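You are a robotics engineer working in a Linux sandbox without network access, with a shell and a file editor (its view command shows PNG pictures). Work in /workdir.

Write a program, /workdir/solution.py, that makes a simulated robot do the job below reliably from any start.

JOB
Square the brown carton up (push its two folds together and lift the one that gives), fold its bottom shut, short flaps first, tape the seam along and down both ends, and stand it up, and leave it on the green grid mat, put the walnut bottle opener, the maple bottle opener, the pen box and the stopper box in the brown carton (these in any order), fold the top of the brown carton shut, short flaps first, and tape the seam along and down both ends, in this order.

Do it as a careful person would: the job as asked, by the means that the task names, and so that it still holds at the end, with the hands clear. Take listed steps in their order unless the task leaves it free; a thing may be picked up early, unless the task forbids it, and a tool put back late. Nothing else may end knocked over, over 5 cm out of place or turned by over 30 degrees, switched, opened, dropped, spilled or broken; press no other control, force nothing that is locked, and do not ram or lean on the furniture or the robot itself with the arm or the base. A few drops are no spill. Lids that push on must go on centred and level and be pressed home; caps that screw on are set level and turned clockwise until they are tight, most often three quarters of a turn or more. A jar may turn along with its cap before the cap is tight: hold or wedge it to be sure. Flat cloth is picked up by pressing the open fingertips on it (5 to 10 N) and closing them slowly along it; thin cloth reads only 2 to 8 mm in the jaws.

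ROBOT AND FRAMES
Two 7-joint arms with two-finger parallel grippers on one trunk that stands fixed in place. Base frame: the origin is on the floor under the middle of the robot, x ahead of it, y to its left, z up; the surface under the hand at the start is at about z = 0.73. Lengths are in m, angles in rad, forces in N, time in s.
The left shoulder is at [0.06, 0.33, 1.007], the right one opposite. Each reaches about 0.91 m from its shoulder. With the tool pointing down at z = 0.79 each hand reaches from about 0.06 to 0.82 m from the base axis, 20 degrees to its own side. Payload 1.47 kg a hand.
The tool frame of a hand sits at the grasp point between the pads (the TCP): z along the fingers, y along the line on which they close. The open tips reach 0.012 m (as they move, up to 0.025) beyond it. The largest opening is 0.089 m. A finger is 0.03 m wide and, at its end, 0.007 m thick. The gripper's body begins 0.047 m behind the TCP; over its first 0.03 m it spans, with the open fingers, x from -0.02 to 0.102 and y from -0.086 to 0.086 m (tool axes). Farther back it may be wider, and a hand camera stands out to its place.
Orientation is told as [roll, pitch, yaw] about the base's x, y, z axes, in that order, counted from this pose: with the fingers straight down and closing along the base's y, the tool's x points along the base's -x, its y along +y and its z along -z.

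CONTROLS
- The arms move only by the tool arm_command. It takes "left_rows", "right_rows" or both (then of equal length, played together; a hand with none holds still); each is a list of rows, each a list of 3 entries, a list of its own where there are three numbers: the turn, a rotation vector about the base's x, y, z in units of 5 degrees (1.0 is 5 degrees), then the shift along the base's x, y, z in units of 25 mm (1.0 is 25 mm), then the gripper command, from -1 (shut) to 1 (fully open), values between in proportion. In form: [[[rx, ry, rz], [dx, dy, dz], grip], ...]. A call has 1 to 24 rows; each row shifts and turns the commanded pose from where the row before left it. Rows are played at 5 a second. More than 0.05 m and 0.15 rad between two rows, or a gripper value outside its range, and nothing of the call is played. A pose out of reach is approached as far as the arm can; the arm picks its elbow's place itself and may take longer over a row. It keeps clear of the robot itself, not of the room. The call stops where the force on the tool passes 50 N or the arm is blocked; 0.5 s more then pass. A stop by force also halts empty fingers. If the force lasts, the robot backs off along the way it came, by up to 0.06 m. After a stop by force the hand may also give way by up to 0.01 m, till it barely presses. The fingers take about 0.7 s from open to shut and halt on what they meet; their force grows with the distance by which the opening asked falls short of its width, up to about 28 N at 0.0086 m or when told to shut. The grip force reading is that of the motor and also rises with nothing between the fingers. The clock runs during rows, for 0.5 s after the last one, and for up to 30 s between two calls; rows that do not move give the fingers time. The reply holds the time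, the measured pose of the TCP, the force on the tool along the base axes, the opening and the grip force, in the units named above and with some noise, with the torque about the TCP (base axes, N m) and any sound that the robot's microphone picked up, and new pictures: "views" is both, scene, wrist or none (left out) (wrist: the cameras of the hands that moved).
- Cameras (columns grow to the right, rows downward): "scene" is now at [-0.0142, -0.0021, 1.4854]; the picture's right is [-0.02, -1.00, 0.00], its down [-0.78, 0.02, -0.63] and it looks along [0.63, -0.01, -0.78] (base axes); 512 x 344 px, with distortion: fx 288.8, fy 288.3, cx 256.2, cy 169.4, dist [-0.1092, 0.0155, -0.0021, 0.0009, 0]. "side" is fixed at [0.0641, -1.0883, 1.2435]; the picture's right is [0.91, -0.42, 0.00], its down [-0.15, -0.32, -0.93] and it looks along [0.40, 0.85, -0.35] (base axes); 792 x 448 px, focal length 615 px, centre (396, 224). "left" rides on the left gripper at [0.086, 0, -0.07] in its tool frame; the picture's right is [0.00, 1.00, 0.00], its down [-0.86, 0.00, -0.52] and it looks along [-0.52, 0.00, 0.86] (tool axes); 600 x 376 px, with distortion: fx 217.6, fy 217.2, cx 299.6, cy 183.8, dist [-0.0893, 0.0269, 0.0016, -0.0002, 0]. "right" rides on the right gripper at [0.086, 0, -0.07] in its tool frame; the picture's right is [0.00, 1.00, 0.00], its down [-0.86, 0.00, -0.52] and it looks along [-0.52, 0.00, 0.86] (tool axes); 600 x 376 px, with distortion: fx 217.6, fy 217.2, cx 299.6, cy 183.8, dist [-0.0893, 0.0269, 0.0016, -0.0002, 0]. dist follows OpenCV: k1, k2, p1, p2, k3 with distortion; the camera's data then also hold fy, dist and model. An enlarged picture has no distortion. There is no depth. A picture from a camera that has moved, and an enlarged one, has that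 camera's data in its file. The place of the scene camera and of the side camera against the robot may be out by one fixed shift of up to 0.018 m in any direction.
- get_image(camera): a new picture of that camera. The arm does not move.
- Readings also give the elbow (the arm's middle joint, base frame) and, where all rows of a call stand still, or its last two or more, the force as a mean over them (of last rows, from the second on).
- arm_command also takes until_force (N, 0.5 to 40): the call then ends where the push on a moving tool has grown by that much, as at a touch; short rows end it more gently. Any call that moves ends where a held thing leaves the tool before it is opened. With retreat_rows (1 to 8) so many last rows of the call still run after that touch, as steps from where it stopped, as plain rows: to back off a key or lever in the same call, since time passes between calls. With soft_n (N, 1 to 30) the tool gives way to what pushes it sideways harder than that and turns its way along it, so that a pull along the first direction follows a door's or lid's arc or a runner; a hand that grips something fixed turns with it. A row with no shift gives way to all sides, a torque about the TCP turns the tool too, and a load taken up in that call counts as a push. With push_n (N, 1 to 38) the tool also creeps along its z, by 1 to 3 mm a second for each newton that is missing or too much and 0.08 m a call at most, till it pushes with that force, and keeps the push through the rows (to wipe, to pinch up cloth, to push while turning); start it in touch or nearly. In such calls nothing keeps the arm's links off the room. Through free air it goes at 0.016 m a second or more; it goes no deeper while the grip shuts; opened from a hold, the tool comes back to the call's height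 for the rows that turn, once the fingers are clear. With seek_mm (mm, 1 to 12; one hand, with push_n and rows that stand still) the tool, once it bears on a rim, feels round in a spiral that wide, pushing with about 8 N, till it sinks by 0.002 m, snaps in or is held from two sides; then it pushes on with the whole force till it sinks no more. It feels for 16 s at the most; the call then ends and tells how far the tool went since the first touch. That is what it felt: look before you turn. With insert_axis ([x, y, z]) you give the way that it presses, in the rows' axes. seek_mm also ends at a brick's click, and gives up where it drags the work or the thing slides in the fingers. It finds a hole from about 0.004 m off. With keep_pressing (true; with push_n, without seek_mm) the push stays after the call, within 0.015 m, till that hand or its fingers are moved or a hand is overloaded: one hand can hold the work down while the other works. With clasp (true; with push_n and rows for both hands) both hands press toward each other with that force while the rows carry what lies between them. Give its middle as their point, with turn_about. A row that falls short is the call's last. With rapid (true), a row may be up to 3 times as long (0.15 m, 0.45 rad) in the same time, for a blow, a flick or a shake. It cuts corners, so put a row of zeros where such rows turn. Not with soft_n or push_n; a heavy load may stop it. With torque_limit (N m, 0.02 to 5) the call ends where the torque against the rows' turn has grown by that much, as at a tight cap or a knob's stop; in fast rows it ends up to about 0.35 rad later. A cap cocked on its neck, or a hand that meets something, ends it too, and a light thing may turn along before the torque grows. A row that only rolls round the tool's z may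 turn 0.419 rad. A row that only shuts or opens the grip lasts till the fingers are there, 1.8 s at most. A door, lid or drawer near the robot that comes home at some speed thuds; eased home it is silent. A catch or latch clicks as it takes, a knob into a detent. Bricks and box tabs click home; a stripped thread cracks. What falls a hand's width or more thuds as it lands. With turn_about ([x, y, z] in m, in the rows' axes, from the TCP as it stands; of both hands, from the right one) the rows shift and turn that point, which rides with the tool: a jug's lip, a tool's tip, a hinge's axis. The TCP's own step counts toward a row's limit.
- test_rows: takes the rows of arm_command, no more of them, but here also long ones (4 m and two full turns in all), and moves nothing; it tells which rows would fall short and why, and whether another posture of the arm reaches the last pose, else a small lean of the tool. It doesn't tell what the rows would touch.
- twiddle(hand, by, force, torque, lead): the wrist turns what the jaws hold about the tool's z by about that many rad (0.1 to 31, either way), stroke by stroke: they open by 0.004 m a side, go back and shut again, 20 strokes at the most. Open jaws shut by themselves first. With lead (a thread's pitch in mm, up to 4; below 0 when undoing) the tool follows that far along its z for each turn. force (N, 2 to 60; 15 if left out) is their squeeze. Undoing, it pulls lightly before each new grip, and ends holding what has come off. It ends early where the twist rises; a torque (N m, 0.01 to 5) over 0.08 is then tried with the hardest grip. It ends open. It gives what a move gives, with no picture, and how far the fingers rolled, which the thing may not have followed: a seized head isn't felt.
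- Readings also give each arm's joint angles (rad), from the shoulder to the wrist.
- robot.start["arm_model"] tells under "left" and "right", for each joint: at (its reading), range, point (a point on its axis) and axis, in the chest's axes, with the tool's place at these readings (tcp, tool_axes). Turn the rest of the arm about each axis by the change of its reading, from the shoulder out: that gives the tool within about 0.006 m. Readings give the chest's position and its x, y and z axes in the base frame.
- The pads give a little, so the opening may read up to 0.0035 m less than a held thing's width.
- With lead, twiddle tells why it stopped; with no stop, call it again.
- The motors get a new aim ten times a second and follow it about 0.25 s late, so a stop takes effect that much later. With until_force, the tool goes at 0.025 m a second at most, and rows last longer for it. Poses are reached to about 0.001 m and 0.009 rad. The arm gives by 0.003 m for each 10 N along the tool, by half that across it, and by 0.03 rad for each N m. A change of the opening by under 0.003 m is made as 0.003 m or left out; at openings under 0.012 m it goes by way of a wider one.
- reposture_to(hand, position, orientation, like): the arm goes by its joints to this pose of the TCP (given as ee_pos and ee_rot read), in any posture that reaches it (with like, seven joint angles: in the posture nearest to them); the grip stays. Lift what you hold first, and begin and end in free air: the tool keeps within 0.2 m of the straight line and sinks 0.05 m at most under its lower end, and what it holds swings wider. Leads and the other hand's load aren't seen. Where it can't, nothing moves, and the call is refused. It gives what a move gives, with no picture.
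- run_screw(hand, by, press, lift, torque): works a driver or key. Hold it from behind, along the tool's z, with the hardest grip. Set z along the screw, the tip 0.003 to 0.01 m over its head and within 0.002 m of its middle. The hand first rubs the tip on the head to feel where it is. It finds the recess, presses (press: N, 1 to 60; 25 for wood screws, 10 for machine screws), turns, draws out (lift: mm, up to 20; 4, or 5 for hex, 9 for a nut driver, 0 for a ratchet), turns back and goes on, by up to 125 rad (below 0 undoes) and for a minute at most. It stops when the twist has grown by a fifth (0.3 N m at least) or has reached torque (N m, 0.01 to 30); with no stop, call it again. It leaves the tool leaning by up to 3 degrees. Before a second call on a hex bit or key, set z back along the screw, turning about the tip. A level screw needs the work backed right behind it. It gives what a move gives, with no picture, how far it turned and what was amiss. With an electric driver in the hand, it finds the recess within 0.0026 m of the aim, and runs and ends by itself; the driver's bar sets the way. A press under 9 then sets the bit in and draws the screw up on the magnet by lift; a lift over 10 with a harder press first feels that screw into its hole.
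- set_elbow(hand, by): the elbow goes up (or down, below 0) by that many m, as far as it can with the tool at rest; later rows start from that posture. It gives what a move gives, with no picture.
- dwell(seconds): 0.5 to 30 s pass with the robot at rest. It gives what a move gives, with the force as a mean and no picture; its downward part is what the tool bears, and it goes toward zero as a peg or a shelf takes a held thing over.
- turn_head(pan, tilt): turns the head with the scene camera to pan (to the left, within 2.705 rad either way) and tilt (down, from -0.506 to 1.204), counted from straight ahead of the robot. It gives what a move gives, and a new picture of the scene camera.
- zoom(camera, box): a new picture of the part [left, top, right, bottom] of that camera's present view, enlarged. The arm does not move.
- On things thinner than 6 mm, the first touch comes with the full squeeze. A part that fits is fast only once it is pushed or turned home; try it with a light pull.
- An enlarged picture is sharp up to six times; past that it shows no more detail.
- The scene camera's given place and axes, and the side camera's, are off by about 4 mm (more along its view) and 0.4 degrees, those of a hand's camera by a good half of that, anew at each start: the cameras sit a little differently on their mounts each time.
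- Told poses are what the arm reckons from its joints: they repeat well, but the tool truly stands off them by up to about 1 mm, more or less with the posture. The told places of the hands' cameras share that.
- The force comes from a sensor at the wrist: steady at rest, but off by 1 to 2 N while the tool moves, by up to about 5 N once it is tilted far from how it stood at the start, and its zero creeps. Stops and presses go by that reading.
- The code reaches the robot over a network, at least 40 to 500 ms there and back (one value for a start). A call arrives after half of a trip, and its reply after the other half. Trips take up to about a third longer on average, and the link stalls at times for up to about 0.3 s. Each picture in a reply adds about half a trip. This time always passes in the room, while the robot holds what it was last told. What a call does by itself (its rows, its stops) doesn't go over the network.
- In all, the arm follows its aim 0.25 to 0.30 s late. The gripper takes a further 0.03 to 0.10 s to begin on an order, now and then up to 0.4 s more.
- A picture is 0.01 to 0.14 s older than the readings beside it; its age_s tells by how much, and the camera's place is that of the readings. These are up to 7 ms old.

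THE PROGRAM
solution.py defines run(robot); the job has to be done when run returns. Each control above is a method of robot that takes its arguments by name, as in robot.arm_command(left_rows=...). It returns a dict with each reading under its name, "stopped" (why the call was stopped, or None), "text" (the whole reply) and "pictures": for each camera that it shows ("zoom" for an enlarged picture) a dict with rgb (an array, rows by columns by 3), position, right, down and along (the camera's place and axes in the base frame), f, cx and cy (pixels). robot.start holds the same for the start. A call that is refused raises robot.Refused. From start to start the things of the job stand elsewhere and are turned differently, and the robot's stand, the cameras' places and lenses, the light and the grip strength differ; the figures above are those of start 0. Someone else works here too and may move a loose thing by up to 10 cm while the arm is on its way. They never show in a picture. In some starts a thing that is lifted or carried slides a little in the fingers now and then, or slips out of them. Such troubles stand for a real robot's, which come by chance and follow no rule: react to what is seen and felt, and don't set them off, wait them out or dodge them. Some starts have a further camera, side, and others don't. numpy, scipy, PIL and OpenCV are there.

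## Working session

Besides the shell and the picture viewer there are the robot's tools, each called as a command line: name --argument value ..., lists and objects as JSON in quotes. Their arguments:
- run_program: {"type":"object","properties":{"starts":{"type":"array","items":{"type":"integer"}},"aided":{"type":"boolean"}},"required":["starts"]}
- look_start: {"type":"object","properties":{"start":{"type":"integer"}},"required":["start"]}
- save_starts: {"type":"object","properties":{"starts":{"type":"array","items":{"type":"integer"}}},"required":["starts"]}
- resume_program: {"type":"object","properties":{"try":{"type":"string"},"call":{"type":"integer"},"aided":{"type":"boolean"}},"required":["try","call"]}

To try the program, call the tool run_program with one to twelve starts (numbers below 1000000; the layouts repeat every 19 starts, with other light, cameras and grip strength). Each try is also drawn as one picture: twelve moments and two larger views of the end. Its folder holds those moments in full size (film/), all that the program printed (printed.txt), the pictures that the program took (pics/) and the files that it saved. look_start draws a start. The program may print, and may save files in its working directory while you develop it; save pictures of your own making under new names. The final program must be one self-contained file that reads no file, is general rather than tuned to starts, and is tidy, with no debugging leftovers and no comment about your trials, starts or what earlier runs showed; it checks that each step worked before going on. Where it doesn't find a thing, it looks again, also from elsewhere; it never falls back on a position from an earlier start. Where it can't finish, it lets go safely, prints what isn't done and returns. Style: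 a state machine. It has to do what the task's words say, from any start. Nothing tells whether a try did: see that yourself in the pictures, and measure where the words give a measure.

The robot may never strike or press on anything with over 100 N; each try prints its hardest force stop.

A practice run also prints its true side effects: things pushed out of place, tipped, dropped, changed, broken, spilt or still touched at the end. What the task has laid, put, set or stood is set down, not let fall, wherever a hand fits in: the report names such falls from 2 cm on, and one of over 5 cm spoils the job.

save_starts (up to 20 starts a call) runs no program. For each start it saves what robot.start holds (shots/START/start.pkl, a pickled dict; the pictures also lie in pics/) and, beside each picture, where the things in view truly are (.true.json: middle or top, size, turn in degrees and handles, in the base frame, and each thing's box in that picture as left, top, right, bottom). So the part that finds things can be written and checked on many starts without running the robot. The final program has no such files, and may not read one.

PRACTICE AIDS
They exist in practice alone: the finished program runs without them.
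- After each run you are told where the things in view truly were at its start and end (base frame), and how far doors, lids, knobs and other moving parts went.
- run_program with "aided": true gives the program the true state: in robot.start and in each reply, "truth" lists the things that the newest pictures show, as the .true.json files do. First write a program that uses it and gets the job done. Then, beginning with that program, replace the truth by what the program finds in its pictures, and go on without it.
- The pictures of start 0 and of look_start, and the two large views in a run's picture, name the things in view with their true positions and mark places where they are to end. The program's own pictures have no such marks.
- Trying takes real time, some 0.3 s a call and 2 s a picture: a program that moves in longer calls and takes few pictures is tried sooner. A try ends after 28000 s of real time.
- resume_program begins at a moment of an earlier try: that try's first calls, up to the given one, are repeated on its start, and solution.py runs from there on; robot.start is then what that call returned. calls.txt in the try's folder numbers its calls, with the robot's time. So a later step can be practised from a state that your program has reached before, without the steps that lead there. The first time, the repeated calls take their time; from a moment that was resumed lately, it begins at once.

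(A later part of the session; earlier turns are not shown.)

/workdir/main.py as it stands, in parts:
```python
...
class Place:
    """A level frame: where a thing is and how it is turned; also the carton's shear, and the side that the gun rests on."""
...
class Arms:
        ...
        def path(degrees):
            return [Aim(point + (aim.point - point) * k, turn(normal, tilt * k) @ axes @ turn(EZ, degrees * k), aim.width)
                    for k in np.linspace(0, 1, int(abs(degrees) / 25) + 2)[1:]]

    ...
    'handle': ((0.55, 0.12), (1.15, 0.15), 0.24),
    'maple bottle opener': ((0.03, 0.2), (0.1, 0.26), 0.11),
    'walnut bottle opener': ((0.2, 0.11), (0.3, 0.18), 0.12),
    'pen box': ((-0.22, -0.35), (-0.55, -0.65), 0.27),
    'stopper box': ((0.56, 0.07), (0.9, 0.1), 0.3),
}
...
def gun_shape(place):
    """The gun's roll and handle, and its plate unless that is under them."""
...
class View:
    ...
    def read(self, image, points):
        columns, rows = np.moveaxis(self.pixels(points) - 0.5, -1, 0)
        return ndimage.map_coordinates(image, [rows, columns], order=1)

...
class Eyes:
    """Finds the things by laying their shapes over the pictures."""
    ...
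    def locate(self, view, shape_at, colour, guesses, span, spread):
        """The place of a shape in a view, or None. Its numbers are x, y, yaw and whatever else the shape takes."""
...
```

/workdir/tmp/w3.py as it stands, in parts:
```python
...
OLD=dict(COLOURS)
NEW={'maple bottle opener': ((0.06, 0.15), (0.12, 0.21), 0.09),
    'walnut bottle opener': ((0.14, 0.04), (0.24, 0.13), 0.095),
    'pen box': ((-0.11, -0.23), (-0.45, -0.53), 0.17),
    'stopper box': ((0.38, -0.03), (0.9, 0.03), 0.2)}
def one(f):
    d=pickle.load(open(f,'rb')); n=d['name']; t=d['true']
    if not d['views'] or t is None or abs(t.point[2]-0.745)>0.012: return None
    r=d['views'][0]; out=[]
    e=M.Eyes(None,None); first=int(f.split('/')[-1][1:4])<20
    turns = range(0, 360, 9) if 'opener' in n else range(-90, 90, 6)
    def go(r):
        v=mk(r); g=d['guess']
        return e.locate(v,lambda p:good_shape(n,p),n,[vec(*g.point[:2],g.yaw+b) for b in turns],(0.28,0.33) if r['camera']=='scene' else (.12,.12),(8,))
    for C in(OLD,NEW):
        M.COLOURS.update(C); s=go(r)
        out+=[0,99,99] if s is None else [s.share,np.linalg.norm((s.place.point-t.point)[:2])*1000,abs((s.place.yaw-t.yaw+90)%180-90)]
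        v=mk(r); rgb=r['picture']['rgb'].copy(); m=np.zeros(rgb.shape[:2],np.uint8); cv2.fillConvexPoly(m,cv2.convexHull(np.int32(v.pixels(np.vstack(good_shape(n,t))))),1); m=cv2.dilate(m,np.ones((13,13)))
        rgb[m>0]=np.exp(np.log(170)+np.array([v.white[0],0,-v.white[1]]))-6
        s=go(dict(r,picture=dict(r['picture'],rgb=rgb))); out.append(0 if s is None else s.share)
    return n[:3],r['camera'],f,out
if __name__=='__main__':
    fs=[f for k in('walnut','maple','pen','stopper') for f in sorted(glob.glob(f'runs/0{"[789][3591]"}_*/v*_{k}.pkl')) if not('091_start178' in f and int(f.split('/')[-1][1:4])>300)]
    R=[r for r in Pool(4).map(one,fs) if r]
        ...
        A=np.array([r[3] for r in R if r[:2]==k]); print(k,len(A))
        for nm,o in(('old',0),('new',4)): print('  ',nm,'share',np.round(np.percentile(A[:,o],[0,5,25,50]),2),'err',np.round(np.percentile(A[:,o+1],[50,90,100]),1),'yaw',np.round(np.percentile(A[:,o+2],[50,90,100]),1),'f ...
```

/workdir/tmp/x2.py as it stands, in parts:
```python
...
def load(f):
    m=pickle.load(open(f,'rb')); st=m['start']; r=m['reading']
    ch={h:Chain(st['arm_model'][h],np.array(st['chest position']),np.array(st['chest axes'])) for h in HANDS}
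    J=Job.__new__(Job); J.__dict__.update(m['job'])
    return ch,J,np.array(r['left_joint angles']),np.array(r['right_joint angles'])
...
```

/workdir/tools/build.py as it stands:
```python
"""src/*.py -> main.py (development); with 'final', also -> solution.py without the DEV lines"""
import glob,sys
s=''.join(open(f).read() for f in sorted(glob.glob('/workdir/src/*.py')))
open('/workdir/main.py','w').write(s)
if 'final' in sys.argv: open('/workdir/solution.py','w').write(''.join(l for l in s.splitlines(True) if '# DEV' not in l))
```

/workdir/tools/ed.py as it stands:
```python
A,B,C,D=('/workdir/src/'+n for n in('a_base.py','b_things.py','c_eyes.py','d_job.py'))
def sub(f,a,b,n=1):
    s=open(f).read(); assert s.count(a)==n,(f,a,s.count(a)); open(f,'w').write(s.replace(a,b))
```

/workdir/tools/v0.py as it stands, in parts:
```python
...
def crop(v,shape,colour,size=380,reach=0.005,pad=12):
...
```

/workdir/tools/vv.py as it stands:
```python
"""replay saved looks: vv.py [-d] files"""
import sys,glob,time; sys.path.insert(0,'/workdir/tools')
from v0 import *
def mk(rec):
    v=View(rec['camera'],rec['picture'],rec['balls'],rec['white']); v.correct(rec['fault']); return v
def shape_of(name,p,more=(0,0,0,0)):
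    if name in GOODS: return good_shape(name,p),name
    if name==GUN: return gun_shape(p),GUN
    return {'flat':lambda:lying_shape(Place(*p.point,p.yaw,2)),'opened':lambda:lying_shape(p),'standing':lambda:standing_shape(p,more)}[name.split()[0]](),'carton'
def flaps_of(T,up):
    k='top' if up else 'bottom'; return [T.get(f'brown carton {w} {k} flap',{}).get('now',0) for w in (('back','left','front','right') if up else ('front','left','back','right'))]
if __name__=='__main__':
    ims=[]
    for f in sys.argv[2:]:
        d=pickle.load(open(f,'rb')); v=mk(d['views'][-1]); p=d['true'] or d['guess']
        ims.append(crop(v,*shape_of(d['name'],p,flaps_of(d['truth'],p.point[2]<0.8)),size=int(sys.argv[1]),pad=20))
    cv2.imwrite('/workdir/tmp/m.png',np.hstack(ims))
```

View /workdir/tmp/m.png

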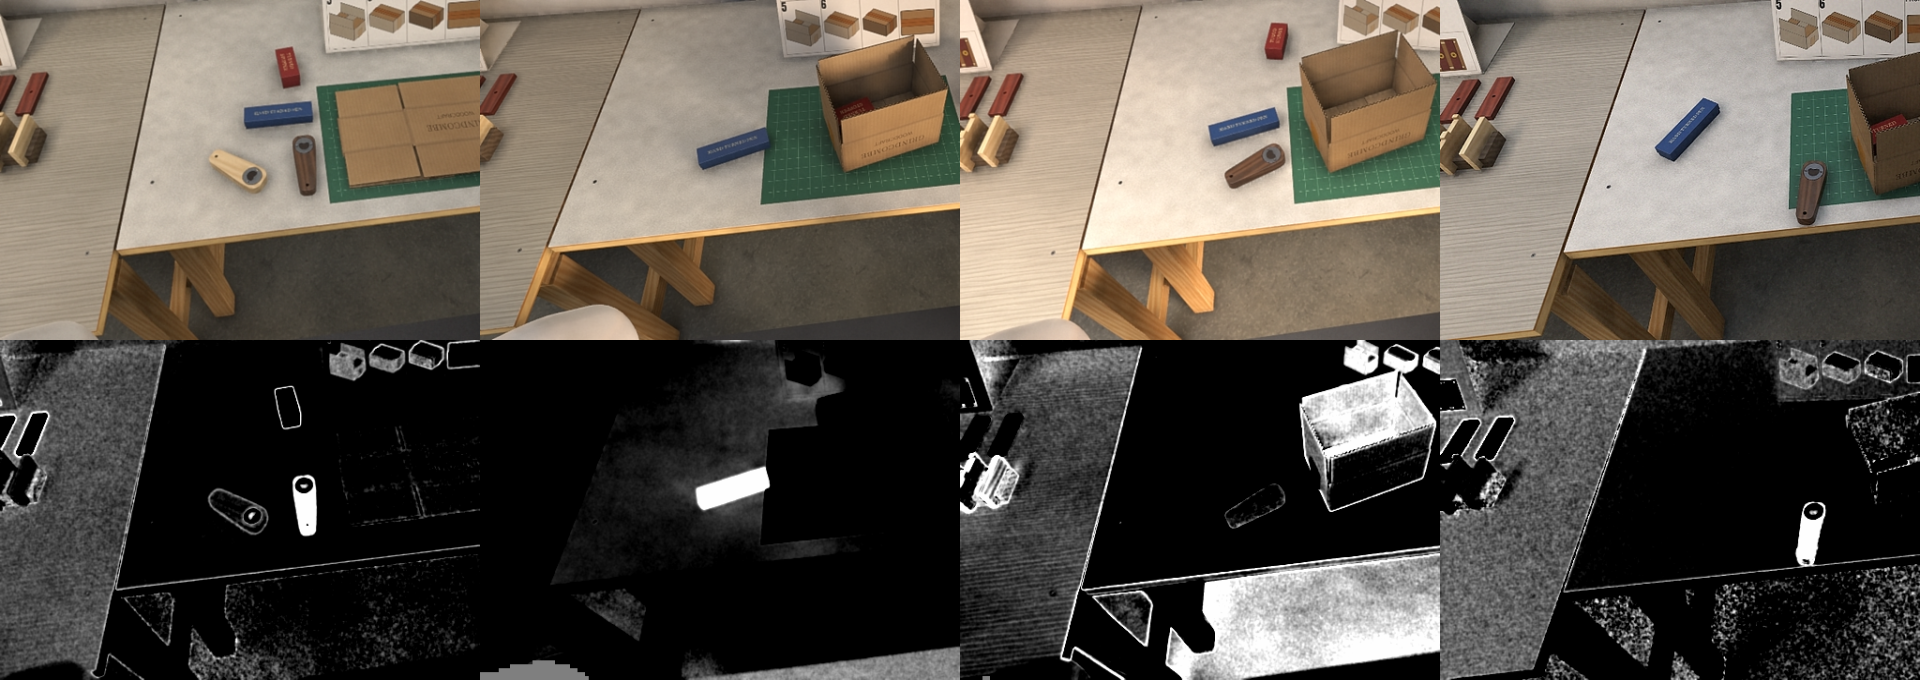

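```bash
cd /workdir && cat > tmp/w5.py <<'E'
import sys; sys.path.insert(0,'/workdir/tools')
from vv import *
from multiprocessing import Pool
M.Sighting.__new__.__defaults__=(0,)
def one(f):
    d=pickle.load(open(f,'rb')); o=[]
    for r in d['views'][:1]:
        v=mk(r); light=np.log(cv2.GaussianBlur(v.picture['rgb'].astype(np.float32),(0,0),0.7)+6)[...,1]
        points = vec(*product(np.arange(0.4, 0.75, 0.008), np.arange(-0.6, 0.35, 0.008), [TABLE]))
        red, blue, light, free = (v.read(image, points) for image in (*cv2.split(v.tint), light, v.free))
        plain = (free > 0.99) & (np.abs(red-v.white[0]) < 0.12) & (np.abs(blue-v.white[1]) < 0.12)
        n=plain.sum()
        if n<5: o.append((f.split('_')[-1][:-4],r['camera'],f,n,0,0,*v.white)); continue
        plain &= light >= np.percentile(light[plain], 30)
        o.append((f.split('_')[-1][:-4],r['camera'],f,n,np.median(red[plain])-v.white[0],np.median(blue[plain])-v.white[1],*v.white))
    return o
if __name__=='__main__':
    fs=[f for f in sorted(glob.glob('runs/0[789][391]_*/v[0-9]*.pkl')) if not('091_start178' in f and int(f.split('/')[-1][1:4])>300)]
    R=sum(Pool(2).map(one,fs),[])
    for k in sorted({r[:2] for r in R}):
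        A=np.array([r[3:] for r in R if r[:2]==k],float); print(k,len(A),'n',np.percentile(A[:,0],[0,10,50]),'red',np.round(np.percentile(A[:,1],[0,5,50,95,100]),3),'blue',np.round(np.percentile(A[:,2],[0,5,50,95,100]),3))
    for r in sorted(R,key=lambda r:-np.hypot(r[4],r[5]))[:8]: print(r[:4],np.round(r[4:],3))
E
OMP_NUM_THREADS=1 timeout 560 tools/py tmp/w5.py
```

```text
('carton', 'scene') 12 n [1331. 1331. 1333.] red [0. 0. 0. 0. 0.] blue [-0.005 -0.005 -0.004 -0.004 -0.004]
('lying', 'left') 36 n [ 843.   968.5 1345.5] red [-0.005 -0.003  0.003  0.034  0.038] blue [-0.008 -0.001  0.004  0.015  0.02 ]
('lying', 'scene') 85 n [637.  832.6 998. ] red [-0.013 -0.01  -0.003  0.005  0.011] blue [-0.014 -0.011 -0.003  0.003  0.01 ]
('maple', 'left') 43 n [ 418.   569.4 1201. ] red [-0.014 -0.006  0.001  0.007  0.011] blue [-0.022 -0.005  0.001  0.007  0.015]
('maple', 'scene') 82 n [ 797.   993.4 1592. ] red [-0.023 -0.007  0.002  0.007  0.012] blue [-0.028 -0.004  0.002  0.009  0.011]
('pen', 'left') 42 n [ 599.   932.7 1290. ] red [-0.016 -0.006 -0.     0.005  0.009] blue [-0.019 -0.007  0.     0.005  0.009]
('pen', 'scene') 41 n [ 981. 1112. 1728.] red [-0.024 -0.01   0.002  0.007  0.009] blue [-0.029 -0.01   0.002  0.007  0.01 ]
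('standing', 'scene') 609 n [312.  475.6 603. ] red [-0.017 -0.013 -0.001  0.008  0.016] blue [-0.028 -0.014 -0.001  0.007  0.016]
('stopper', 'left') 57 n [ 295.   474.6 1182. ] red [-0.014 -0.006  0.002  0.019  0.031] blue [-0.02  -0.004  0.003  0.011  0.017]
('stopper', 'scene') 65 n [ 948. 1137. 1686.] red [-0.011 -0.01  -0.     0.006  0.01 ] blue [-0.015 -0.005  0.     0.005  0.01 ]
('tape', 'right') 175 n [225. 483. 734.] red [-0.011 -0.008  0.001  0.011  0.016] blue [-0.018 -0.013 -0.     0.012  0.019]
('tape', 'scene') 76 n [ 529.   629.5 1084.5] red [-0.011 -0.008 -0.003  0.005  0.012] blue [-0.013 -0.011 -0.003  0.002  0.012]
('walnut', 'left') 42 n [ 384.   590.4 1144.5] red [-0.019 -0.006  0.002  0.007  0.009] blue [-0.023 -0.004  0.002  0.007  0.013]
('walnut', 'scene') 41 n [ 968. 1101. 1654.] red [-0.011 -0.004  0.002  0.006  0.009] blue [-0.015 -0.003  0.002  0.005  0.01 ]
('lying', 'left', 'runs/079_start156/v021_lying.pkl', np.int64(2211)) [0.038 0.015 0.004 0.079]
('pen', 'scene', 'runs/079_start163/v253_pen.pkl', np.int64(1111)) [-0.024 -0.029  0.081  0.106]
('lying', 'left', 'runs/083_start175/v020_lying.pkl', np.int64(2381)) [0.036 0.011 0.033 0.081]
('maple', 'scene', 'runs/079_start163/v174_maple.pkl', np.int64(964)) [-0.023 -0.028  0.081  0.106]
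('lying', 'left', 'runs/079_start162/v028_lying.pkl', np.int64(2249)) [0.028 0.02  0.016 0.065]
('lying', 'left', 'runs/091_start182/v021_lying.pkl', np.int64(2228)) [0.033 0.007 0.008 0.087]
('standing', 'scene', 'runs/079_start163/v047_standing.pkl', np.int64(571)) [-0.017 -0.028  0.081  0.106]
('stopper', 'left', 'runs/071_start101/v443_stopper.pkl', np.int64(498)) [0.031 0.009 0.083 0.073]
```

```bash
cd /workdir && tools/py - <<'E'
import re
s=open('tmp/w3.py').read()
s=s.replace("((0.14, 0.04), (0.24, 0.13), 0.095)","((0.15, 0.04), (0.24, 0.12), 0.095)").replace("((-0.11, -0.23), (-0.45, -0.53), 0.17)","((-0.13, -0.26), (-0.45, -0.53), 0.17)")
s=s.replace("for C in(OLD,NEW):","for C in(NEW,):").replace("(('old',0),('new',4))","(('new',0),)").replace("('walnut','maple','pen','stopper')","('walnut','pen')")
s=s.replace("out.append(0 if s is None else s.share)","out.append(0 if s is None else s.share)\n        if s and s.share>0.42: print(f,round(s.share,2),np.round(s.place.point[:2],2),d['truth']['maple bottle opener']['centre'])")
open('tmp/w3b.py','w').write(s)
E
OMP_NUM_THREADS=1 timeout 560 tools/py tmp/w3b.py
```

```text
runs/075_start124/v014_walnut.pkl 0.42 [0.68 0.24] [0.408, 0.33, 0.741]
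runs/083_start164/v014_walnut.pkl 0.45 [0.74 0.03] [0.477, 0.143, 0.741]
runs/083_start168/v014_walnut.pkl 0.55 [0.86 0.06] [0.536, 0.315, 0.741]
runs/091_start176/v014_walnut.pkl 0.61 [0.71 0.18] [0.453, 0.193, 0.741]
runs/091_start177/v014_walnut.pkl 0.5 [0.85 0.03] [0.463, 0.24, 0.741]
runs/079_start157/v016_walnut.pkl 0.49 [0.71 0.18] [0.453, 0.193, 0.741]
runs/079_start158/v014_walnut.pkl 0.42 [0.85 0.03] [0.463, 0.24, 0.741]
runs/091_start183/v014_walnut.pkl 0.57 [0.75 0.03] [0.477, 0.143, 0.741]
runs/075_start143/v014_walnut.pkl 0.42 [0.68 0.24] [0.408, 0.33, 0.741]
('pen', 'left') 56
   new share [0.78 0.84 0.94 1.  ] err [1.4 2.  2.8] yaw [0.2 0.6 0.6] false [0. 0. 0.]
('pen', 'scene') 57
   new share [0.87 0.93 0.98 0.99] err [1.3 2.6 3.9] yaw [0.2 0.5 1. ] false [0. 0. 0.]
('wal', 'left') 52
   new share [0.94 0.95 1.   1.  ] err [1.1 2.1 2.7] yaw [0.3 0.6 0.8] false [0.   0.   0.16]
('wal', 'scene') 53
   new share [0.57 0.69 0.86 0.96] err [1.3 2.  2.9] yaw [0.2 0.5 0.9] false [0.08 0.44 0.61]
```

```bash
cd /workdir && tools/py - <<'E'
import sys; sys.path.insert(0,'/workdir/tools')
from ed import *
sub(B,"((0.03, 0.2), (0.1, 0.26), 0.11)","((0.06, 0.16), (0.12, 0.21), 0.09)")
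sub(B,"((0.2, 0.11), (0.3, 0.18), 0.12)","((0.15, 0.04), (0.24, 0.12), 0.095)")
sub(B,"((-0.22, -0.35), (-0.55, -0.65), 0.27)","((-0.13, -0.26), (-0.45, -0.53), 0.17)")
sub(B,"((0.56, 0.07), (0.9, 0.1), 0.3)","((0.38, -0.03), (0.9, 0.03), 0.2)")
E
python3 tools/build.py
grep -n "^==\|!!\|see tape\|\[tape" runs/091_start182/log.txt | sed -E 's/^[0-9]+://; s/ R\[.*\[tape/ [tape/' | cut -c1-150 | awk '/take_gun/{f=1} f' | head -120
```

```text
== take_gun
   see tape gun right 1 q81/50/42/29/10 n82 [0] err [1.5 0.8] 0.5 sh90
== lift_gun
87 lift_gun:1458 t235 l15N [tape in [-58, 17, 4]]
88 lift_gun:1462 t238 l6N [tape in [-47, -25, 140]] stopped in row 7 (right hand): the held thing left the tool; the commanded pose is now the
!! lift_gun: the tape gun slipped out of the right hand
== review_gun
90 back_off:949 t240 l6N [tape at [556, -353, 759] y-12 t0]
   see tape gun scene 1 q63/38/21/23/27 n37 [0] err [1.7 0.2] 0.7 sh90
== take_gun
   see tape gun right 1 q82/48/41/42/52 n87 [0] err [2.1 0.6] 0.9 sh90
101 take_gun:1408 t273 l7N [tape in [-58, 17, 3]]
== put_gun
107 put_gun:1555 t290 l6N [tape at [562, -372, 759] y5 t0]
   see tape gun right 1 q84/47/38/40/10 n93 [0] err [1.8 0.2] 0.7 sh90
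== take_gun
   see tape gun right 1 q79/47/45/28/9 n80 [0] err [1.1 0.1] 0.7 sh90
== lift_gun
119 lift_gun:1458 t316 l6N [tape in [-59, 18, 3]]
== first_end
!! first_end: the tape gun slipped out of the right hand
== leave_seam
== review_gun
   see tape gun right 3 q20/16/33/23/20/14/12/28/15/19/32/38/82/26/41 n43 [2] err [10.5 54.9] 51.8 sh90
== take_gun
138 find_gun_below:1382 t380 l5N [tape at [662, -474, 779] y122 t90]
   see tape gun scene 4 q23/21/32/31/53/18/34/36/38/47/14/15/40/34/27/13/13/37/28/18 n3 [4] err [-68.8  95.7] 7.5 sh90
!! take_gun: the right hand did not get hold of the tape gun
== review_gun
   see tape gun right 3 q19/9/34/25/19/15/13/27/13/20/31/40/81/29/45 n40 [2] err [-0.8  0. ] 1.6 sh90
== take_gun
   see tape gun right 1 q21/23/31/61/56 n16 [3] err [-2.   2.1] -3.4 sh90
== topple_gun
163 topple_gun:1451 t467 l5N [tape in [37, 1, 62]]
== review_gun
165 back_off:948 t470 l4N [tape at [546, -394, 781] y136 t134] stopped in row 2 (right hand): the force on the tool changed by as much as was asked; t
166 back_off:949 t472 l4N [tape at [541, -397, 780] y137 t140]
   see tape gun right 3 q25/20/17/23/21/17/19/15/17/17/30/55/40/19/28 n12 [1] err [-15.3  -2.1] -5.6 sh90
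== take_gun
176 find_gun_below:1382 t508 l4N [tape at [525, -403, 757] y134 t176]
   see tape gun right 1 q39/69/26/25/7 n48 [1] err [-0.9  2.2] -0.4 sh90
== flip_gun
181 flip_gun:1429 t524 l5N [tape in [-101, -18, 106]]
182 flip_gun:1429 t527 l5N [tape in [-98, -17, 111]]
183 flip_gun:1430 t529 l4N [tape in [-92, -16, 116]]
184 flip_gun:1431 t534 l4N [tape in [19, -17, 153]]
185 flip_gun:1431 t537 l4N [tape in [15, -17, 153]]
186 flip_gun:1432 t543 l5N [tape in [66, -17, 136]]
187 flip_gun:1432 t546 l5N [tape in [112, -18, 94]]
188 flip_gun:1433 t548 l3N [tape in [116, -18, 87]] stopped in row 4 (right hand): the force on the tool changed by as much as was asked; the 
189 flip_gun:1434 t550 l4N [tape at [543, -357, 759] y-1 t0]
== review_gun
   see tape gun scene 1 q78/44/39/32/25 n84 [0] err [1.4 0.4] 0.6 sh90
== take_gun
   see tape gun right 1 q80/47/38/24/57 n81 [0] err [1.8 0.9] 0.9 sh90
201 take_gun:1408 t583 l4N [tape in [-59, 17, 3]]
== put_gun
207 put_gun:1555 t599 l4N [tape at [560, -372, 759] y5 t0]
   see tape gun right 1 q83/48/39/26/62 n89 [0] err [2.3 0.8] 0.5 sh90
== take_gun
   see tape gun right 1 q81/45/45/40/57 n83 [0] err [1.9 0.9] 0.6 sh90
== lift_gun
219 lift_gun:1458 t627 l4N [tape in [-59, 18, 3]]
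== first_end
224 first_end:1472 t642 l4N [tape in [-63, 17, 4]]
!! first_end: the tape gun slipped out of the right hand
== leave_seam
== review_gun
   see tape gun right 3 q29/15/48/42/15/23/10/42/35/15/28/33/83/31/34 n59 [2] err [  24.8 -101.6] 2.3 sh90
== take_gun
   see tape gun right 1 q23/21/32/65/48 n23 [3] err [ 25.  -97.3] -2.1 sh90
248 take_gun:1401 t710 l7N [tape at [648, -476, 779] y104 t90]
== topple_gun
251 topple_gun:1451 t721 l6N [tape in [40, 2, 57]]
== review_gun
253 back_off:948 t724 l6N [tape at [546, -408, 782] y117 t134] stopped in row 2 (right hand): the force on the tool changed by as much as was asked; t
254 back_off:949 t726 l6N [tape at [541, -410, 780] y118 t139]
   see tape gun right 3 q25/35/21/18/19/20/25/20/16/21/28/58/35/29/21 n17 [1] err [-28.5   2.3] -1.5 sh90
== take_gun
264 find_gun_below:1382 t764 l6N [tape at [511, -412, 757] y119 t176]
   see tape gun right 1 q30/68/36/25/36 n45 [1] err [-0.4  2.4] -0.6 sh90
== flip_gun
269 flip_gun:1429 t782 l6N [tape in [-100, -17, 108]]
270 flip_gun:1429 t784 l6N [tape in [-98, -17, 111]]
271 flip_gun:1430 t786 l6N [tape in [-94, -17, 115]]
272 flip_gun:1431 t792 l6N [tape in [13, -17, 153]]
274 flip_gun:1432 t801 l6N [tape in [66, -16, 136]]
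275 flip_gun:1432 t804 l7N [tape in [111, -18, 93]]
276 flip_gun:1433 t806 l4N [tape in [117, -18, 83]] stopped in row 5 (right hand): the force on the tool changed by as much as was asked; the 
277 flip_gun:1434 t808 l5N [tape at [541, -358, 759] y0 t0]
== review_gun
   see tape gun scene 1 q79/43/44/34/23 n87 [0] err [1.1 0.8] 0.0 sh90
== take_gun
   see tape gun right 1 q81/51/41/26/11 n83 [0] err [1.8 1.1] 0.4 sh90
289 take_gun:1408 t843 l5N [tape in [-59, 18, 3]]
== put_gun
295 put_gun:1555 t859 l5N [tape at [560, -372, 759] y5 t0]
   see tape gun right 1 q80/47/41/24/7 n81 [0] err [1.6 0.5] 0.7 sh90
== take_gun
   see tape gun right 1 q82/46/40/39/10 n87 [0] err [1.2 0.7] 0.7 sh90
== lift_gun
307 lift_gun:1458 t889 l5N [tape in [-59, 18, 3]]
308 lift_gun:1462 t892 l4N [tape in [-46, -13, 164]] stopped in row 9 (right hand): the held thing left the tool; the commanded pose is now the
!! lift_gun: the tape gun slipped out of the right hand
== review_gun
310 back_off:949 t895 l4N [tape at [571, -334, 759] y16 t0]
   see tape gun scene 1 q72/46/39/34/25 n67 [0] err [1.2 0.7] 0.0 sh90
== take_gun
   see tape gun right 1 q83/48/39/28/18 n89 [0] err [1.1 1.1] 0.4 sh90
321 take_gun:1408 t928 l5N [tape in [-59, 17, 3]]
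== put_gun
327 put_gun:1555 t944 l3N [tape at [562, -372, 759] y5 t0]
   see tape gun right 1 q81/44/42/40/57 n83 [0] err [2.4 0.5] 0.5 sh90
== take_gun
   see tape gun right 1 q81/48/37/26/47 n83 [0] err [2.5 0.4] 0.5 sh90
== lift_gun
339 lift_gun:1458 t974 l4N [tape in [-58, 17, 5]]
== first_end
== seam
== last_end
```

```bash
cd /workdir && ls runs/091_start182/v*tape* && cat > tmp/g1.py <<'E'
import sys; sys.path.insert(0,'/workdir/tools')
from vv import *
ims=[]
for a in sys.argv[1:]:
    f,k=a.split(':'); d=pickle.load(open(f,'rb')); v=mk(d['views'][int(k)]); g=d['got']; p=Place(*g.place.point[:2],0.76,g.place.yaw,rest=list(RESTS)[round(g.form[0])])
    print(f,d['truth']['red tape gun'],p.point,p.yaw,p.rest)
    ims.append(crop(v,gun_shape(p),GUN,size=380,pad=40))
cv2.imwrite('tmp/m.png',np.hstack(ims))
E

```

```text
runs/091_start182/v017_tape.pkl
runs/091_start182/v082_tape.pkl
runs/091_start182/v093_tape.pkl
runs/091_start182/v097_tape.pkl
runs/091_start182/v110_tape.pkl
runs/091_start182/v114_tape.pkl
runs/091_start182/v135_tape.pkl
runs/091_start182/v143_tape.pkl
runs/091_start182/v155_tape.pkl
runs/091_start182/v159_tape.pkl
runs/091_start182/v173_tape.pkl
runs/091_start182/v177_tape.pkl
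runs/091_start182/v193_tape.pkl
runs/091_start182/v197_tape.pkl
runs/091_start182/v210_tape.pkl
runs/091_start182/v214_tape.pkl
runs/091_start182/v243_tape.pkl
runs/091_start182/v247_tape.pkl
runs/091_start182/v261_tape.pkl
runs/091_start182/v265_tape.pkl
runs/091_start182/v281_tape.pkl
runs/091_start182/v285_tape.pkl
runs/091_start182/v298_tape.pkl
runs/091_start182/v302_tape.pkl
runs/091_start182/v313_tape.pkl
runs/091_start182/v317_tape.pkl
runs/091_start182/v330_tape.pkl
runs/091_start182/v334_tape.pkl
runs/091_start182/v400_tape.pkl
runs/091_start182/v561_tape.pkl
runs/091_start182/v584_tape.pkl
runs/091_start182/v588_tape.pkl
runs/091_start182/v649_tape.pkl
```

```bash
cd /workdir && R=runs/091_start182; tools/py tmp/g1.py $R/v135_tape.pkl:2 $R/v143_tape.pkl:0 $R/v155_tape.pkl:2 $R/v159_tape.pkl:0 $R/v247_tape.pkl:0; sed -n '/^13[0-9] /,/^16[5-6] /p' $R/log.txt | cut -c1-210 | head -60
```

```text
runs/091_start182/v135_tape.pkl {'name': 'red tape gun', 'centre': [0.65, -0.529, 0.921], 'size': [0.307, 0.125, 0.058], 'yaw': 72.0, 'tilt': 66, 'foot_top_z': [0.81, 1.032], 'handles': [[0.632, -0.612, 0.963]]} [ 0.6605 -0.4741  0.76  ] 123.82509602303193 rim
runs/091_start182/v143_tape.pkl {'name': 'red tape gun', 'centre': [0.662, -0.474, 0.779], 'size': [0.307, 0.125, 0.058], 'yaw': 122.0, 'tilt': 90, 'foot_top_z': [0.666, 0.893], 'handles': [[0.712, -0.554, 0.762]]} [ 0.5932 -0.3783  0.76  ] 129.4869744785211 nose
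runs/091_start182/v155_tape.pkl {'name': 'red tape gun', 'centre': [0.662, -0.474, 0.779], 'size': [0.307, 0.125, 0.058], 'yaw': 122.0, 'tilt': 90, 'foot_top_z': [0.666, 0.893], 'handles': [[0.712, -0.554, 0.762]]} [ 0.6612 -0.474   0.76  ] 123.59074158266517 rim
runs/091_start182/v159_tape.pkl {'name': 'red tape gun', 'centre': [0.662, -0.474, 0.779], 'size': [0.307, 0.125, 0.058], 'yaw': 122.0, 'tilt': 90, 'foot_top_z': [0.666, 0.893], 'handles': [[0.712, -0.554, 0.762]]} [ 0.66   -0.4719  0.76  ] 118.6112679904982 roller
runs/091_start182/v247_tape.pkl {'name': 'red tape gun', 'centre': [0.621, -0.374, 0.948], 'size': [0.307, 0.125, 0.058], 'yaw': 103.0, 'tilt': 91, 'foot_top_z': [0.79, 1.106], 'handles': [[0.63, -0.419, 1.031]]} [ 0.646  -0.4713  0.76  ] 100.94600810946487 roller
130 back_off:954 t345 l6N R[0.36 -0.56 1.12] F[0.4 0.3 0.2] w20 q[0.0 -0.4 -0.5 1.9 -0.2 1.6 -0.5] e[-0.01 -0.36 1.3] 
133 seek:116 t355 l6N R[0.48 -0.52 1.06] F[0.1 -0.2 0.5] w20 q[-0.3 -0.1 -0.2 1.8 -0.0 1.4 2.7] e[0.09 -0.35 1.3] 
135 seek:116 t361 l6N R[0.36 -0.56 1.12] F[0.5 0.2 0.4] w20 q[0.0 -0.4 -0.5 1.9 -0.2 1.6 -0.5] e[-0.01 -0.36 1.3] 
   see tape gun right 3 q20/16/33/23/20/14/12/28/15/19/32/38/82/26/41 n43 [2] err [10.5 54.9] 51.8 sh90
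== take_gun
136 take_gun:1391 t376 l6N R[0.591 -0.444 1.05] F[0.4 0.7 0.5] w20 
137 take_gun:1392 t379 l6N R[0.64 -0.444 0.995] F[0.5 0.3 0.7] w20 q[-0.4 0.4 0.2 1.4 -0.1 1.3 0.8] e[0.22 -0.38 1.25] 
138 find_gun_below:1382 t380 l5N R[0.618 -0.411 0.982] F[0.4 0.3 0.7] w89  [tape at [662, -474, 779] y122 t90]
140 seek:116 t386 l5N R[0.577 -0.411 1.021] F[0.3 0.6 0.2] w89 
   see tape gun scene 4 q23/21/32/31/53/18/34/36/38/47/14/15/40/34/27/13/13/37/28/18 n3 [4] err [-68.8  95.7] 7.5 sh90
144 take_gun:1401 t399 l5N R[0.636 -0.43 0.985] F[0.1 0.7 0.8] w62 
145 take_gun:1402 t402 l5N R[0.636 -0.43 0.924] F[0.0 0.6 0.7] w62 
146 take_gun:1404 t404 l6N R[0.635 -0.43 0.924] F[0.4 0.5 0.6] w0 
!! take_gun: the right hand did not get hold of the tape gun
== review_gun
148 back_off:949 t407 l6N R[0.635 -0.43 0.924] F[0.2 0.4 0.6] w20 
149 back_off:953 t410 l6N R[0.635 -0.43 1.04] F[0.5 0.8 0.8] w20 
150 back_off:954 t413 l6N R[0.361 -0.559 1.12] F[0.4 0.3 0.7] w20 q[0.0 -0.4 -0.5 1.9 -0.2 1.6 -0.5] e[-0.01 -0.36 1.3] 
153 seek:116 t425 l6N R[0.48 -0.52 1.06] F[0.2 0.1 0.7] w20 q[-0.3 -0.1 -0.2 1.8 -0.0 1.4 2.7] e[0.09 -0.35 1.3] 
155 seek:116 t431 l6N R[0.36 -0.56 1.12] F[0.3 0.4 0.1] w20 q[0.0 -0.4 -0.5 1.9 -0.2 1.6 -0.5] e[-0.01 -0.36 1.3] 
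   see tape gun right 3 q19/9/34/25/19/15/13/27/13/20/31/40/81/29/45 n40 [2] err [-0.8  0. ] 1.6 sh90
== take_gun
156 take_gun:1391 t445 l6N R[0.591 -0.444 1.05] F[0.1 0.2 0.2] w20 
157 take_gun:1392 t448 l6N R[0.641 -0.443 0.994] F[0.3 0.4 0.5] w20 q[-0.4 0.4 0.2 1.4 -0.1 1.3 0.9] e[0.22 -0.38 1.25] 
158 find_gun_below:1382 t449 l6N R[0.619 -0.412 0.982] F[0.1 0.0 0.7] w89 
   see tape gun right 1 q21/23/31/61/56 n16 [3] err [-2.   2.1] -3.4 sh90
160 take_gun:1401 t455 l6N R[0.643 -0.441 0.895] F[0.1 0.4 0.6] w82 
161 take_gun:1402 t459 l6N R[0.643 -0.441 0.836] F[0.5 0.3 0.4] w82 
162 take_gun:1404 t461 l6N R[0.643 -0.441 0.836] F[0.4 0.4 0.3] w56 
== topple_gun
163 topple_gun:1451 t467 l5N R[0.513 -0.372 0.838] F[1.6 -1.6 4.6] w54  [tape in [37, 1, 62]]
164 topple_gun:1451 t469 l5N R[0.492 -0.382 0.827] F[1.1 -0.9 4.8] w54 
== review_gun
165 back_off:948 t470 l4N R[0.491 -0.382 0.827] F[0.3 -2.2 2.4] w54 bb76 fb79 lb88 lw90 rb89 c[0.477, -0.115, 0.854] y-76.0 t90 [tape at [546, -394, 781] y136 t134] stopped in row 2 (right hand): the force on t
```

View /workdir/tmp/m.png

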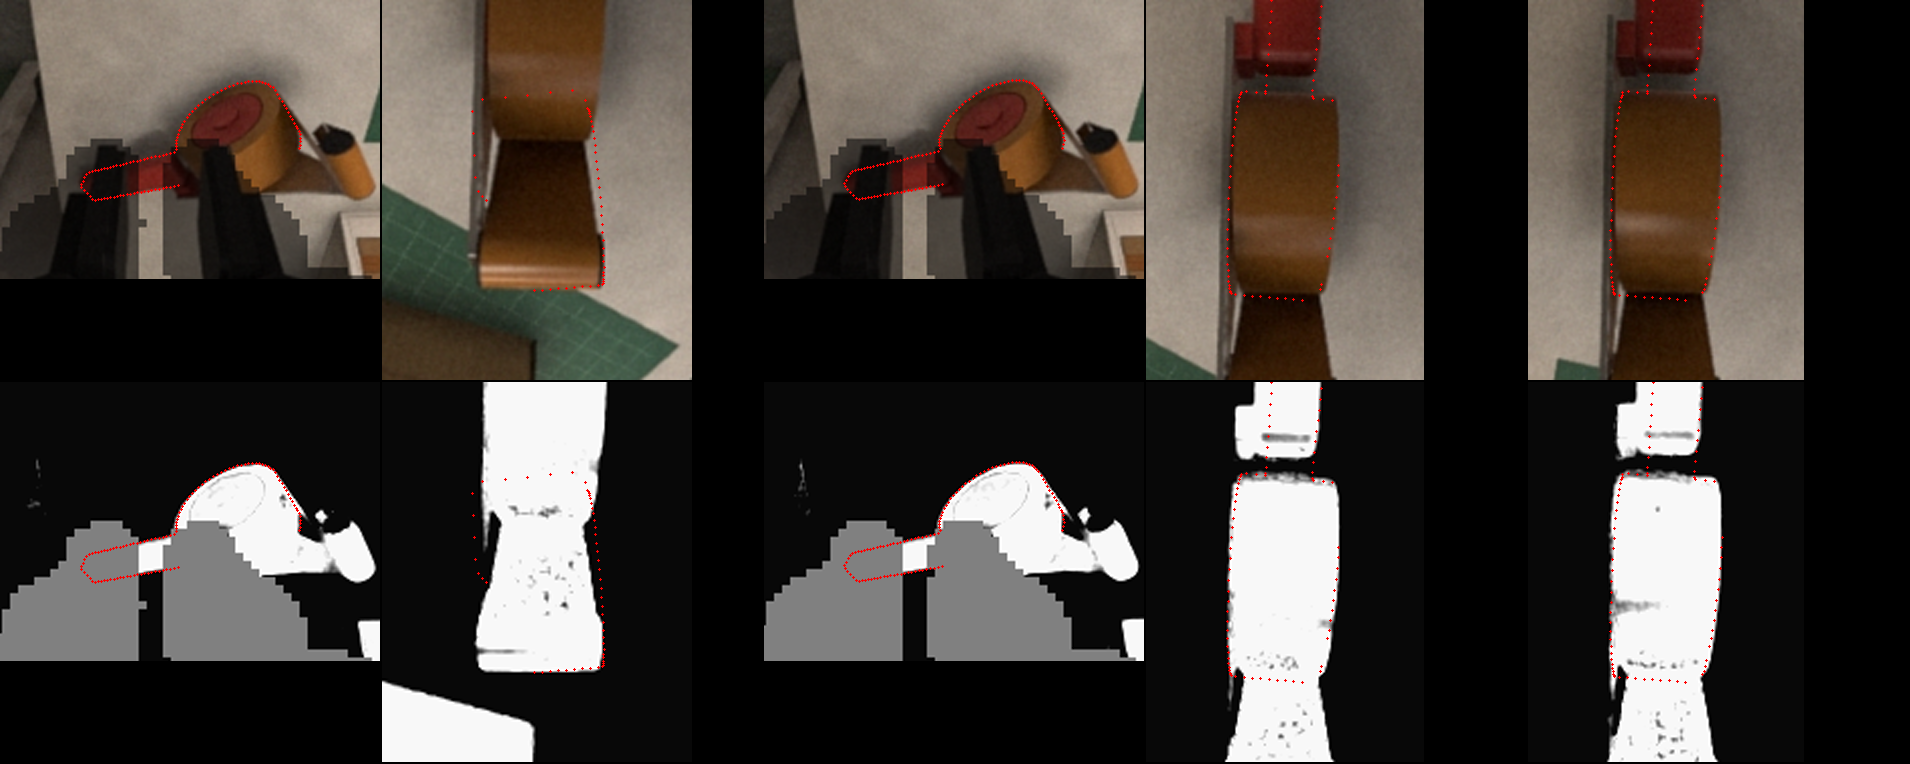

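```bash
cd /workdir && cat > tmp/g2.py <<'E'
import sys; sys.path.insert(0,'/workdir/tools')
from vv import *
M.Sighting.__new__.__defaults__=(0,)
e=M.Eyes(None,None)
for f in sorted(glob.glob('runs/0[789]*/v*_tape.pkl')):
    d=pickle.load(open(f,'rb')); g=d['guess']; r=d['views'][0]
    if r['camera']!='right' or getattr(g,'rest','plate') not in ('rim','roller','nose','hub'): continue
    v=mk(r); t=d['truth']['red tape gun']; o=f"{f[5:-9]} {g.rest} t{t['tilt']} got {list(RESTS)[round(d['got'].form[0])] if d['got'] else None}"
    for rest in RESTS:
        sh=lambda p:gun_shape(Place(*p.point,p.yaw,rest=rest))
        for span,turns in(((0.025,0.025),range(-12,13,6)),):
            s=e.locate(v,sh,GUN,[vec(*g.point[:2],g.yaw+b) for b in turns],span,(8,))
            o+=f" | {rest[:3]} "+('none' if s is None else f"{s.share:.2f} n{s.score}"+(f" {np.round((s.place.point-g.point)[:2]*1000)} {s.place.yaw-g.yaw:.0f}" if rest==g.rest else ''))
    print(o)
E
tools/py tmp/g2.py
```

```text
076_start140/v156 rim t90 got rim | pla 0.21 n-60 | hub 0.21 n-27 | rim 0.64 n23 [-1. -1.] -1 | rol 0.55 n8 | nos 0.65 n19
076_start140/v173 rim t90 got rim | pla 0.21 n-59 | hub 0.27 n-21 | rim 0.63 n22 [ 0. -2.] -2 | rol 0.57 n11 | nos 0.68 n23
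076_start140/v190 rim t90 got rim | pla 0.20 n-61 | hub 0.20 n-27 | rim 0.60 n17 [ 1. -1.] -3 | rol 0.62 n18 | nos 0.64 n18
076_start140/v207 rim t90 got rim | pla 0.21 n-59 | hub 0.20 n-27 | rim 0.56 n10 [ 1. -1.] -3 | rol 0.59 n14 | nos 0.67 n21
076_start140/v224 rim t90 got roller | pla 0.22 n-57 | hub 0.22 n-25 | rim 0.55 n8 [ 1. -1.] -3 | rol 0.59 n14 | nos 0.63 n17
076_start140/v241 rim t90 got roller | pla 0.22 n-57 | hub 0.20 n-27 | rim 0.58 n13 [ 1. -1.] -3 | rol 0.61 n16 | nos 0.69 n24
076_start140/v258 rim t90 got rim | pla 0.22 n-57 | hub 0.20 n-28 | rim 0.58 n14 [ 1. -1.] -3 | rol 0.61 n17 | nos 0.64 n18
076_start140/v275 rim t90 got roller | pla 0.22 n-57 | hub 0.18 n-27 | rim 0.56 n11 [ 1. -1.] -3 | rol 0.59 n14 | nos 0.62 n16
076_start140/v292 rim t90 got roller | pla 0.21 n-59 | hub 0.20 n-27 | rim 0.57 n12 [ 1. -1.] -3 | rol 0.59 n13 | nos 0.69 n24
076_start140/v309 rim t90 got rim | pla 0.23 n-56 | hub 0.24 n-24 | rim 0.60 n18 [ 1. -1.] -3 | rol 0.61 n16 | nos 0.65 n19
076_start140/v326 rim t90 got rim | pla 0.21 n-59 | hub 0.20 n-27 | rim 0.56 n10 [ 1. -2.] -3 | rol 0.63 n19 | nos 0.68 n23
077_start140/v155 rim t90 got rim | pla 0.25 n-52 | hub 0.20 n-27 | rim 0.66 n28 [-1. -1.] -1 | rol 0.64 n22 | nos 0.67 n22
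079_start158/v375 rim t90 got rim | pla 0.23 n-55 | hub 0.27 n-21 | rim 0.59 n15 [-0. -0.] -3 | rol 0.52 n3 | nos 0.68 n23
082_start162/v113 rim t90 got rim | pla 0.26 n-47 | hub 0.20 n-21 | rim 0.57 n11 [ 2. -1.] -3 | rol 0.66 n21 | nos 0.66 n20
082_start162/v209 hub t175 got hub | pla 0.21 n-81 | hub 0.55 n10 [-6.  7.] 0 | rim 0.14 n-84 | rol 0.14 n-85 | nos 0.19 n-50
082_start162/v282 rim t87 got None | pla 0.01 n-125 | hub 0.00 n-65 | rim 0.12 n-78 [-28. -29.] 5 | rol 0.08 n-110 | nos none
082_start162/v306 rim t87 got None | pla 0.01 n-125 | hub 0.00 n-77 | rim 0.12 n-78 [-28. -29.] 5 | rol 0.09 n-109 | nos none
087_start172/v323 nose t66 got nose | pla 0.18 n-104 | hub 0.18 n-66 | rim 0.35 n-40 | rol 0.34 n-45 | nos 0.80 n43 [ 1. -0.] 2
087_start172/v336 nose t90 got nose | pla 0.14 n-114 | hub 0.17 n-68 | rim 0.29 n-59 | rol 0.32 n-56 | nos 0.71 n30 [ 0. -0.] 3
087_start172/v349 nose t90 got nose | pla 0.17 n-106 | hub 0.21 n-65 | rim 0.28 n-61 | rol 0.30 n-62 | nos 0.71 n30 [0. 1.] 2
087_start172/v362 nose t90 got nose | pla 0.16 n-108 | hub 0.21 n-65 | rim 0.34 n-44 | rol 0.30 n-62 | nos 0.74 n34 [0. 0.] 2
087_start172/v375 nose t90 got nose | pla 0.19 n-102 | hub 0.19 n-69 | rim 0.28 n-61 | rol 0.31 n-58 | nos 0.75 n36 [ 0. -0.] 3
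087_start172/v388 nose t90 got nose | pla 0.18 n-104 | hub 0.21 n-66 | rim 0.32 n-51 | rol 0.31 n-60 | nos 0.75 n36 [ 0. -0.] 2
087_start172/v401 nose t90 got nose | pla 0.17 n-106 | hub 0.21 n-65 | rim 0.36 n-38 | rol 0.31 n-60 | nos 0.72 n33 [0. 0.] 2
087_start172/v414 nose t90 got nose | pla 0.19 n-100 | hub 0.19 n-69 | rim 0.36 n-38 | rol 0.29 n-64 | nos 0.72 n32 [0. 0.] 2
087_start172/v427 nose t90 got nose | pla 0.17 n-106 | hub 0.18 n-66 | rim 0.31 n-52 | rol 0.29 n-64 | nos 0.74 n34 [1. 1.] 2
087_start172/v440 nose t90 got nose | pla 0.18 n-104 | hub 0.20 n-62 | rim 0.33 n-47 | rol 0.28 n-68 | nos 0.69 n29 [0. 0.] 2
088_start172/v323 nose t90 got nose | pla 0.17 n-106 | hub 0.19 n-64 | rim 0.35 n-42 | rol 0.33 n-54 | nos 0.76 n38 [ 1. -1.] 3
091_start182/v143 rim t90 got nose | pla 0.21 n-57 | hub 0.25 n-21 | rim 0.56 n10 [0. 1.] -3 | rol 0.57 n10 | nos 0.62 n15
091_start182/v159 rim t90 got roller | pla 0.26 n-47 | hub 0.22 n-19 | rim 0.60 n17 [ 0. -0.] -3 | rol 0.61 n16 | nos 0.61 n13
091_start182/v177 hub t176 got hub | pla 0.25 n-74 | hub 0.69 n48 [-2. -2.] 2 | rim 0.14 n-96 | rol 0.18 n-87 | nos 0.24 n-38
091_start182/v247 rim t91 got roller | pla 0.20 n-59 | hub 0.18 n-23 | rim 0.59 n14 [1. 2.] -2 | rol 0.65 n23 | nos 0.67 n22
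091_start182/v265 hub t176 got hub | pla 0.26 n-69 | hub 0.68 n45 [-2. -2.] 2 | rim 0.17 n-90 | rol 0.21 n-83 | nos 0.15 n-62
```

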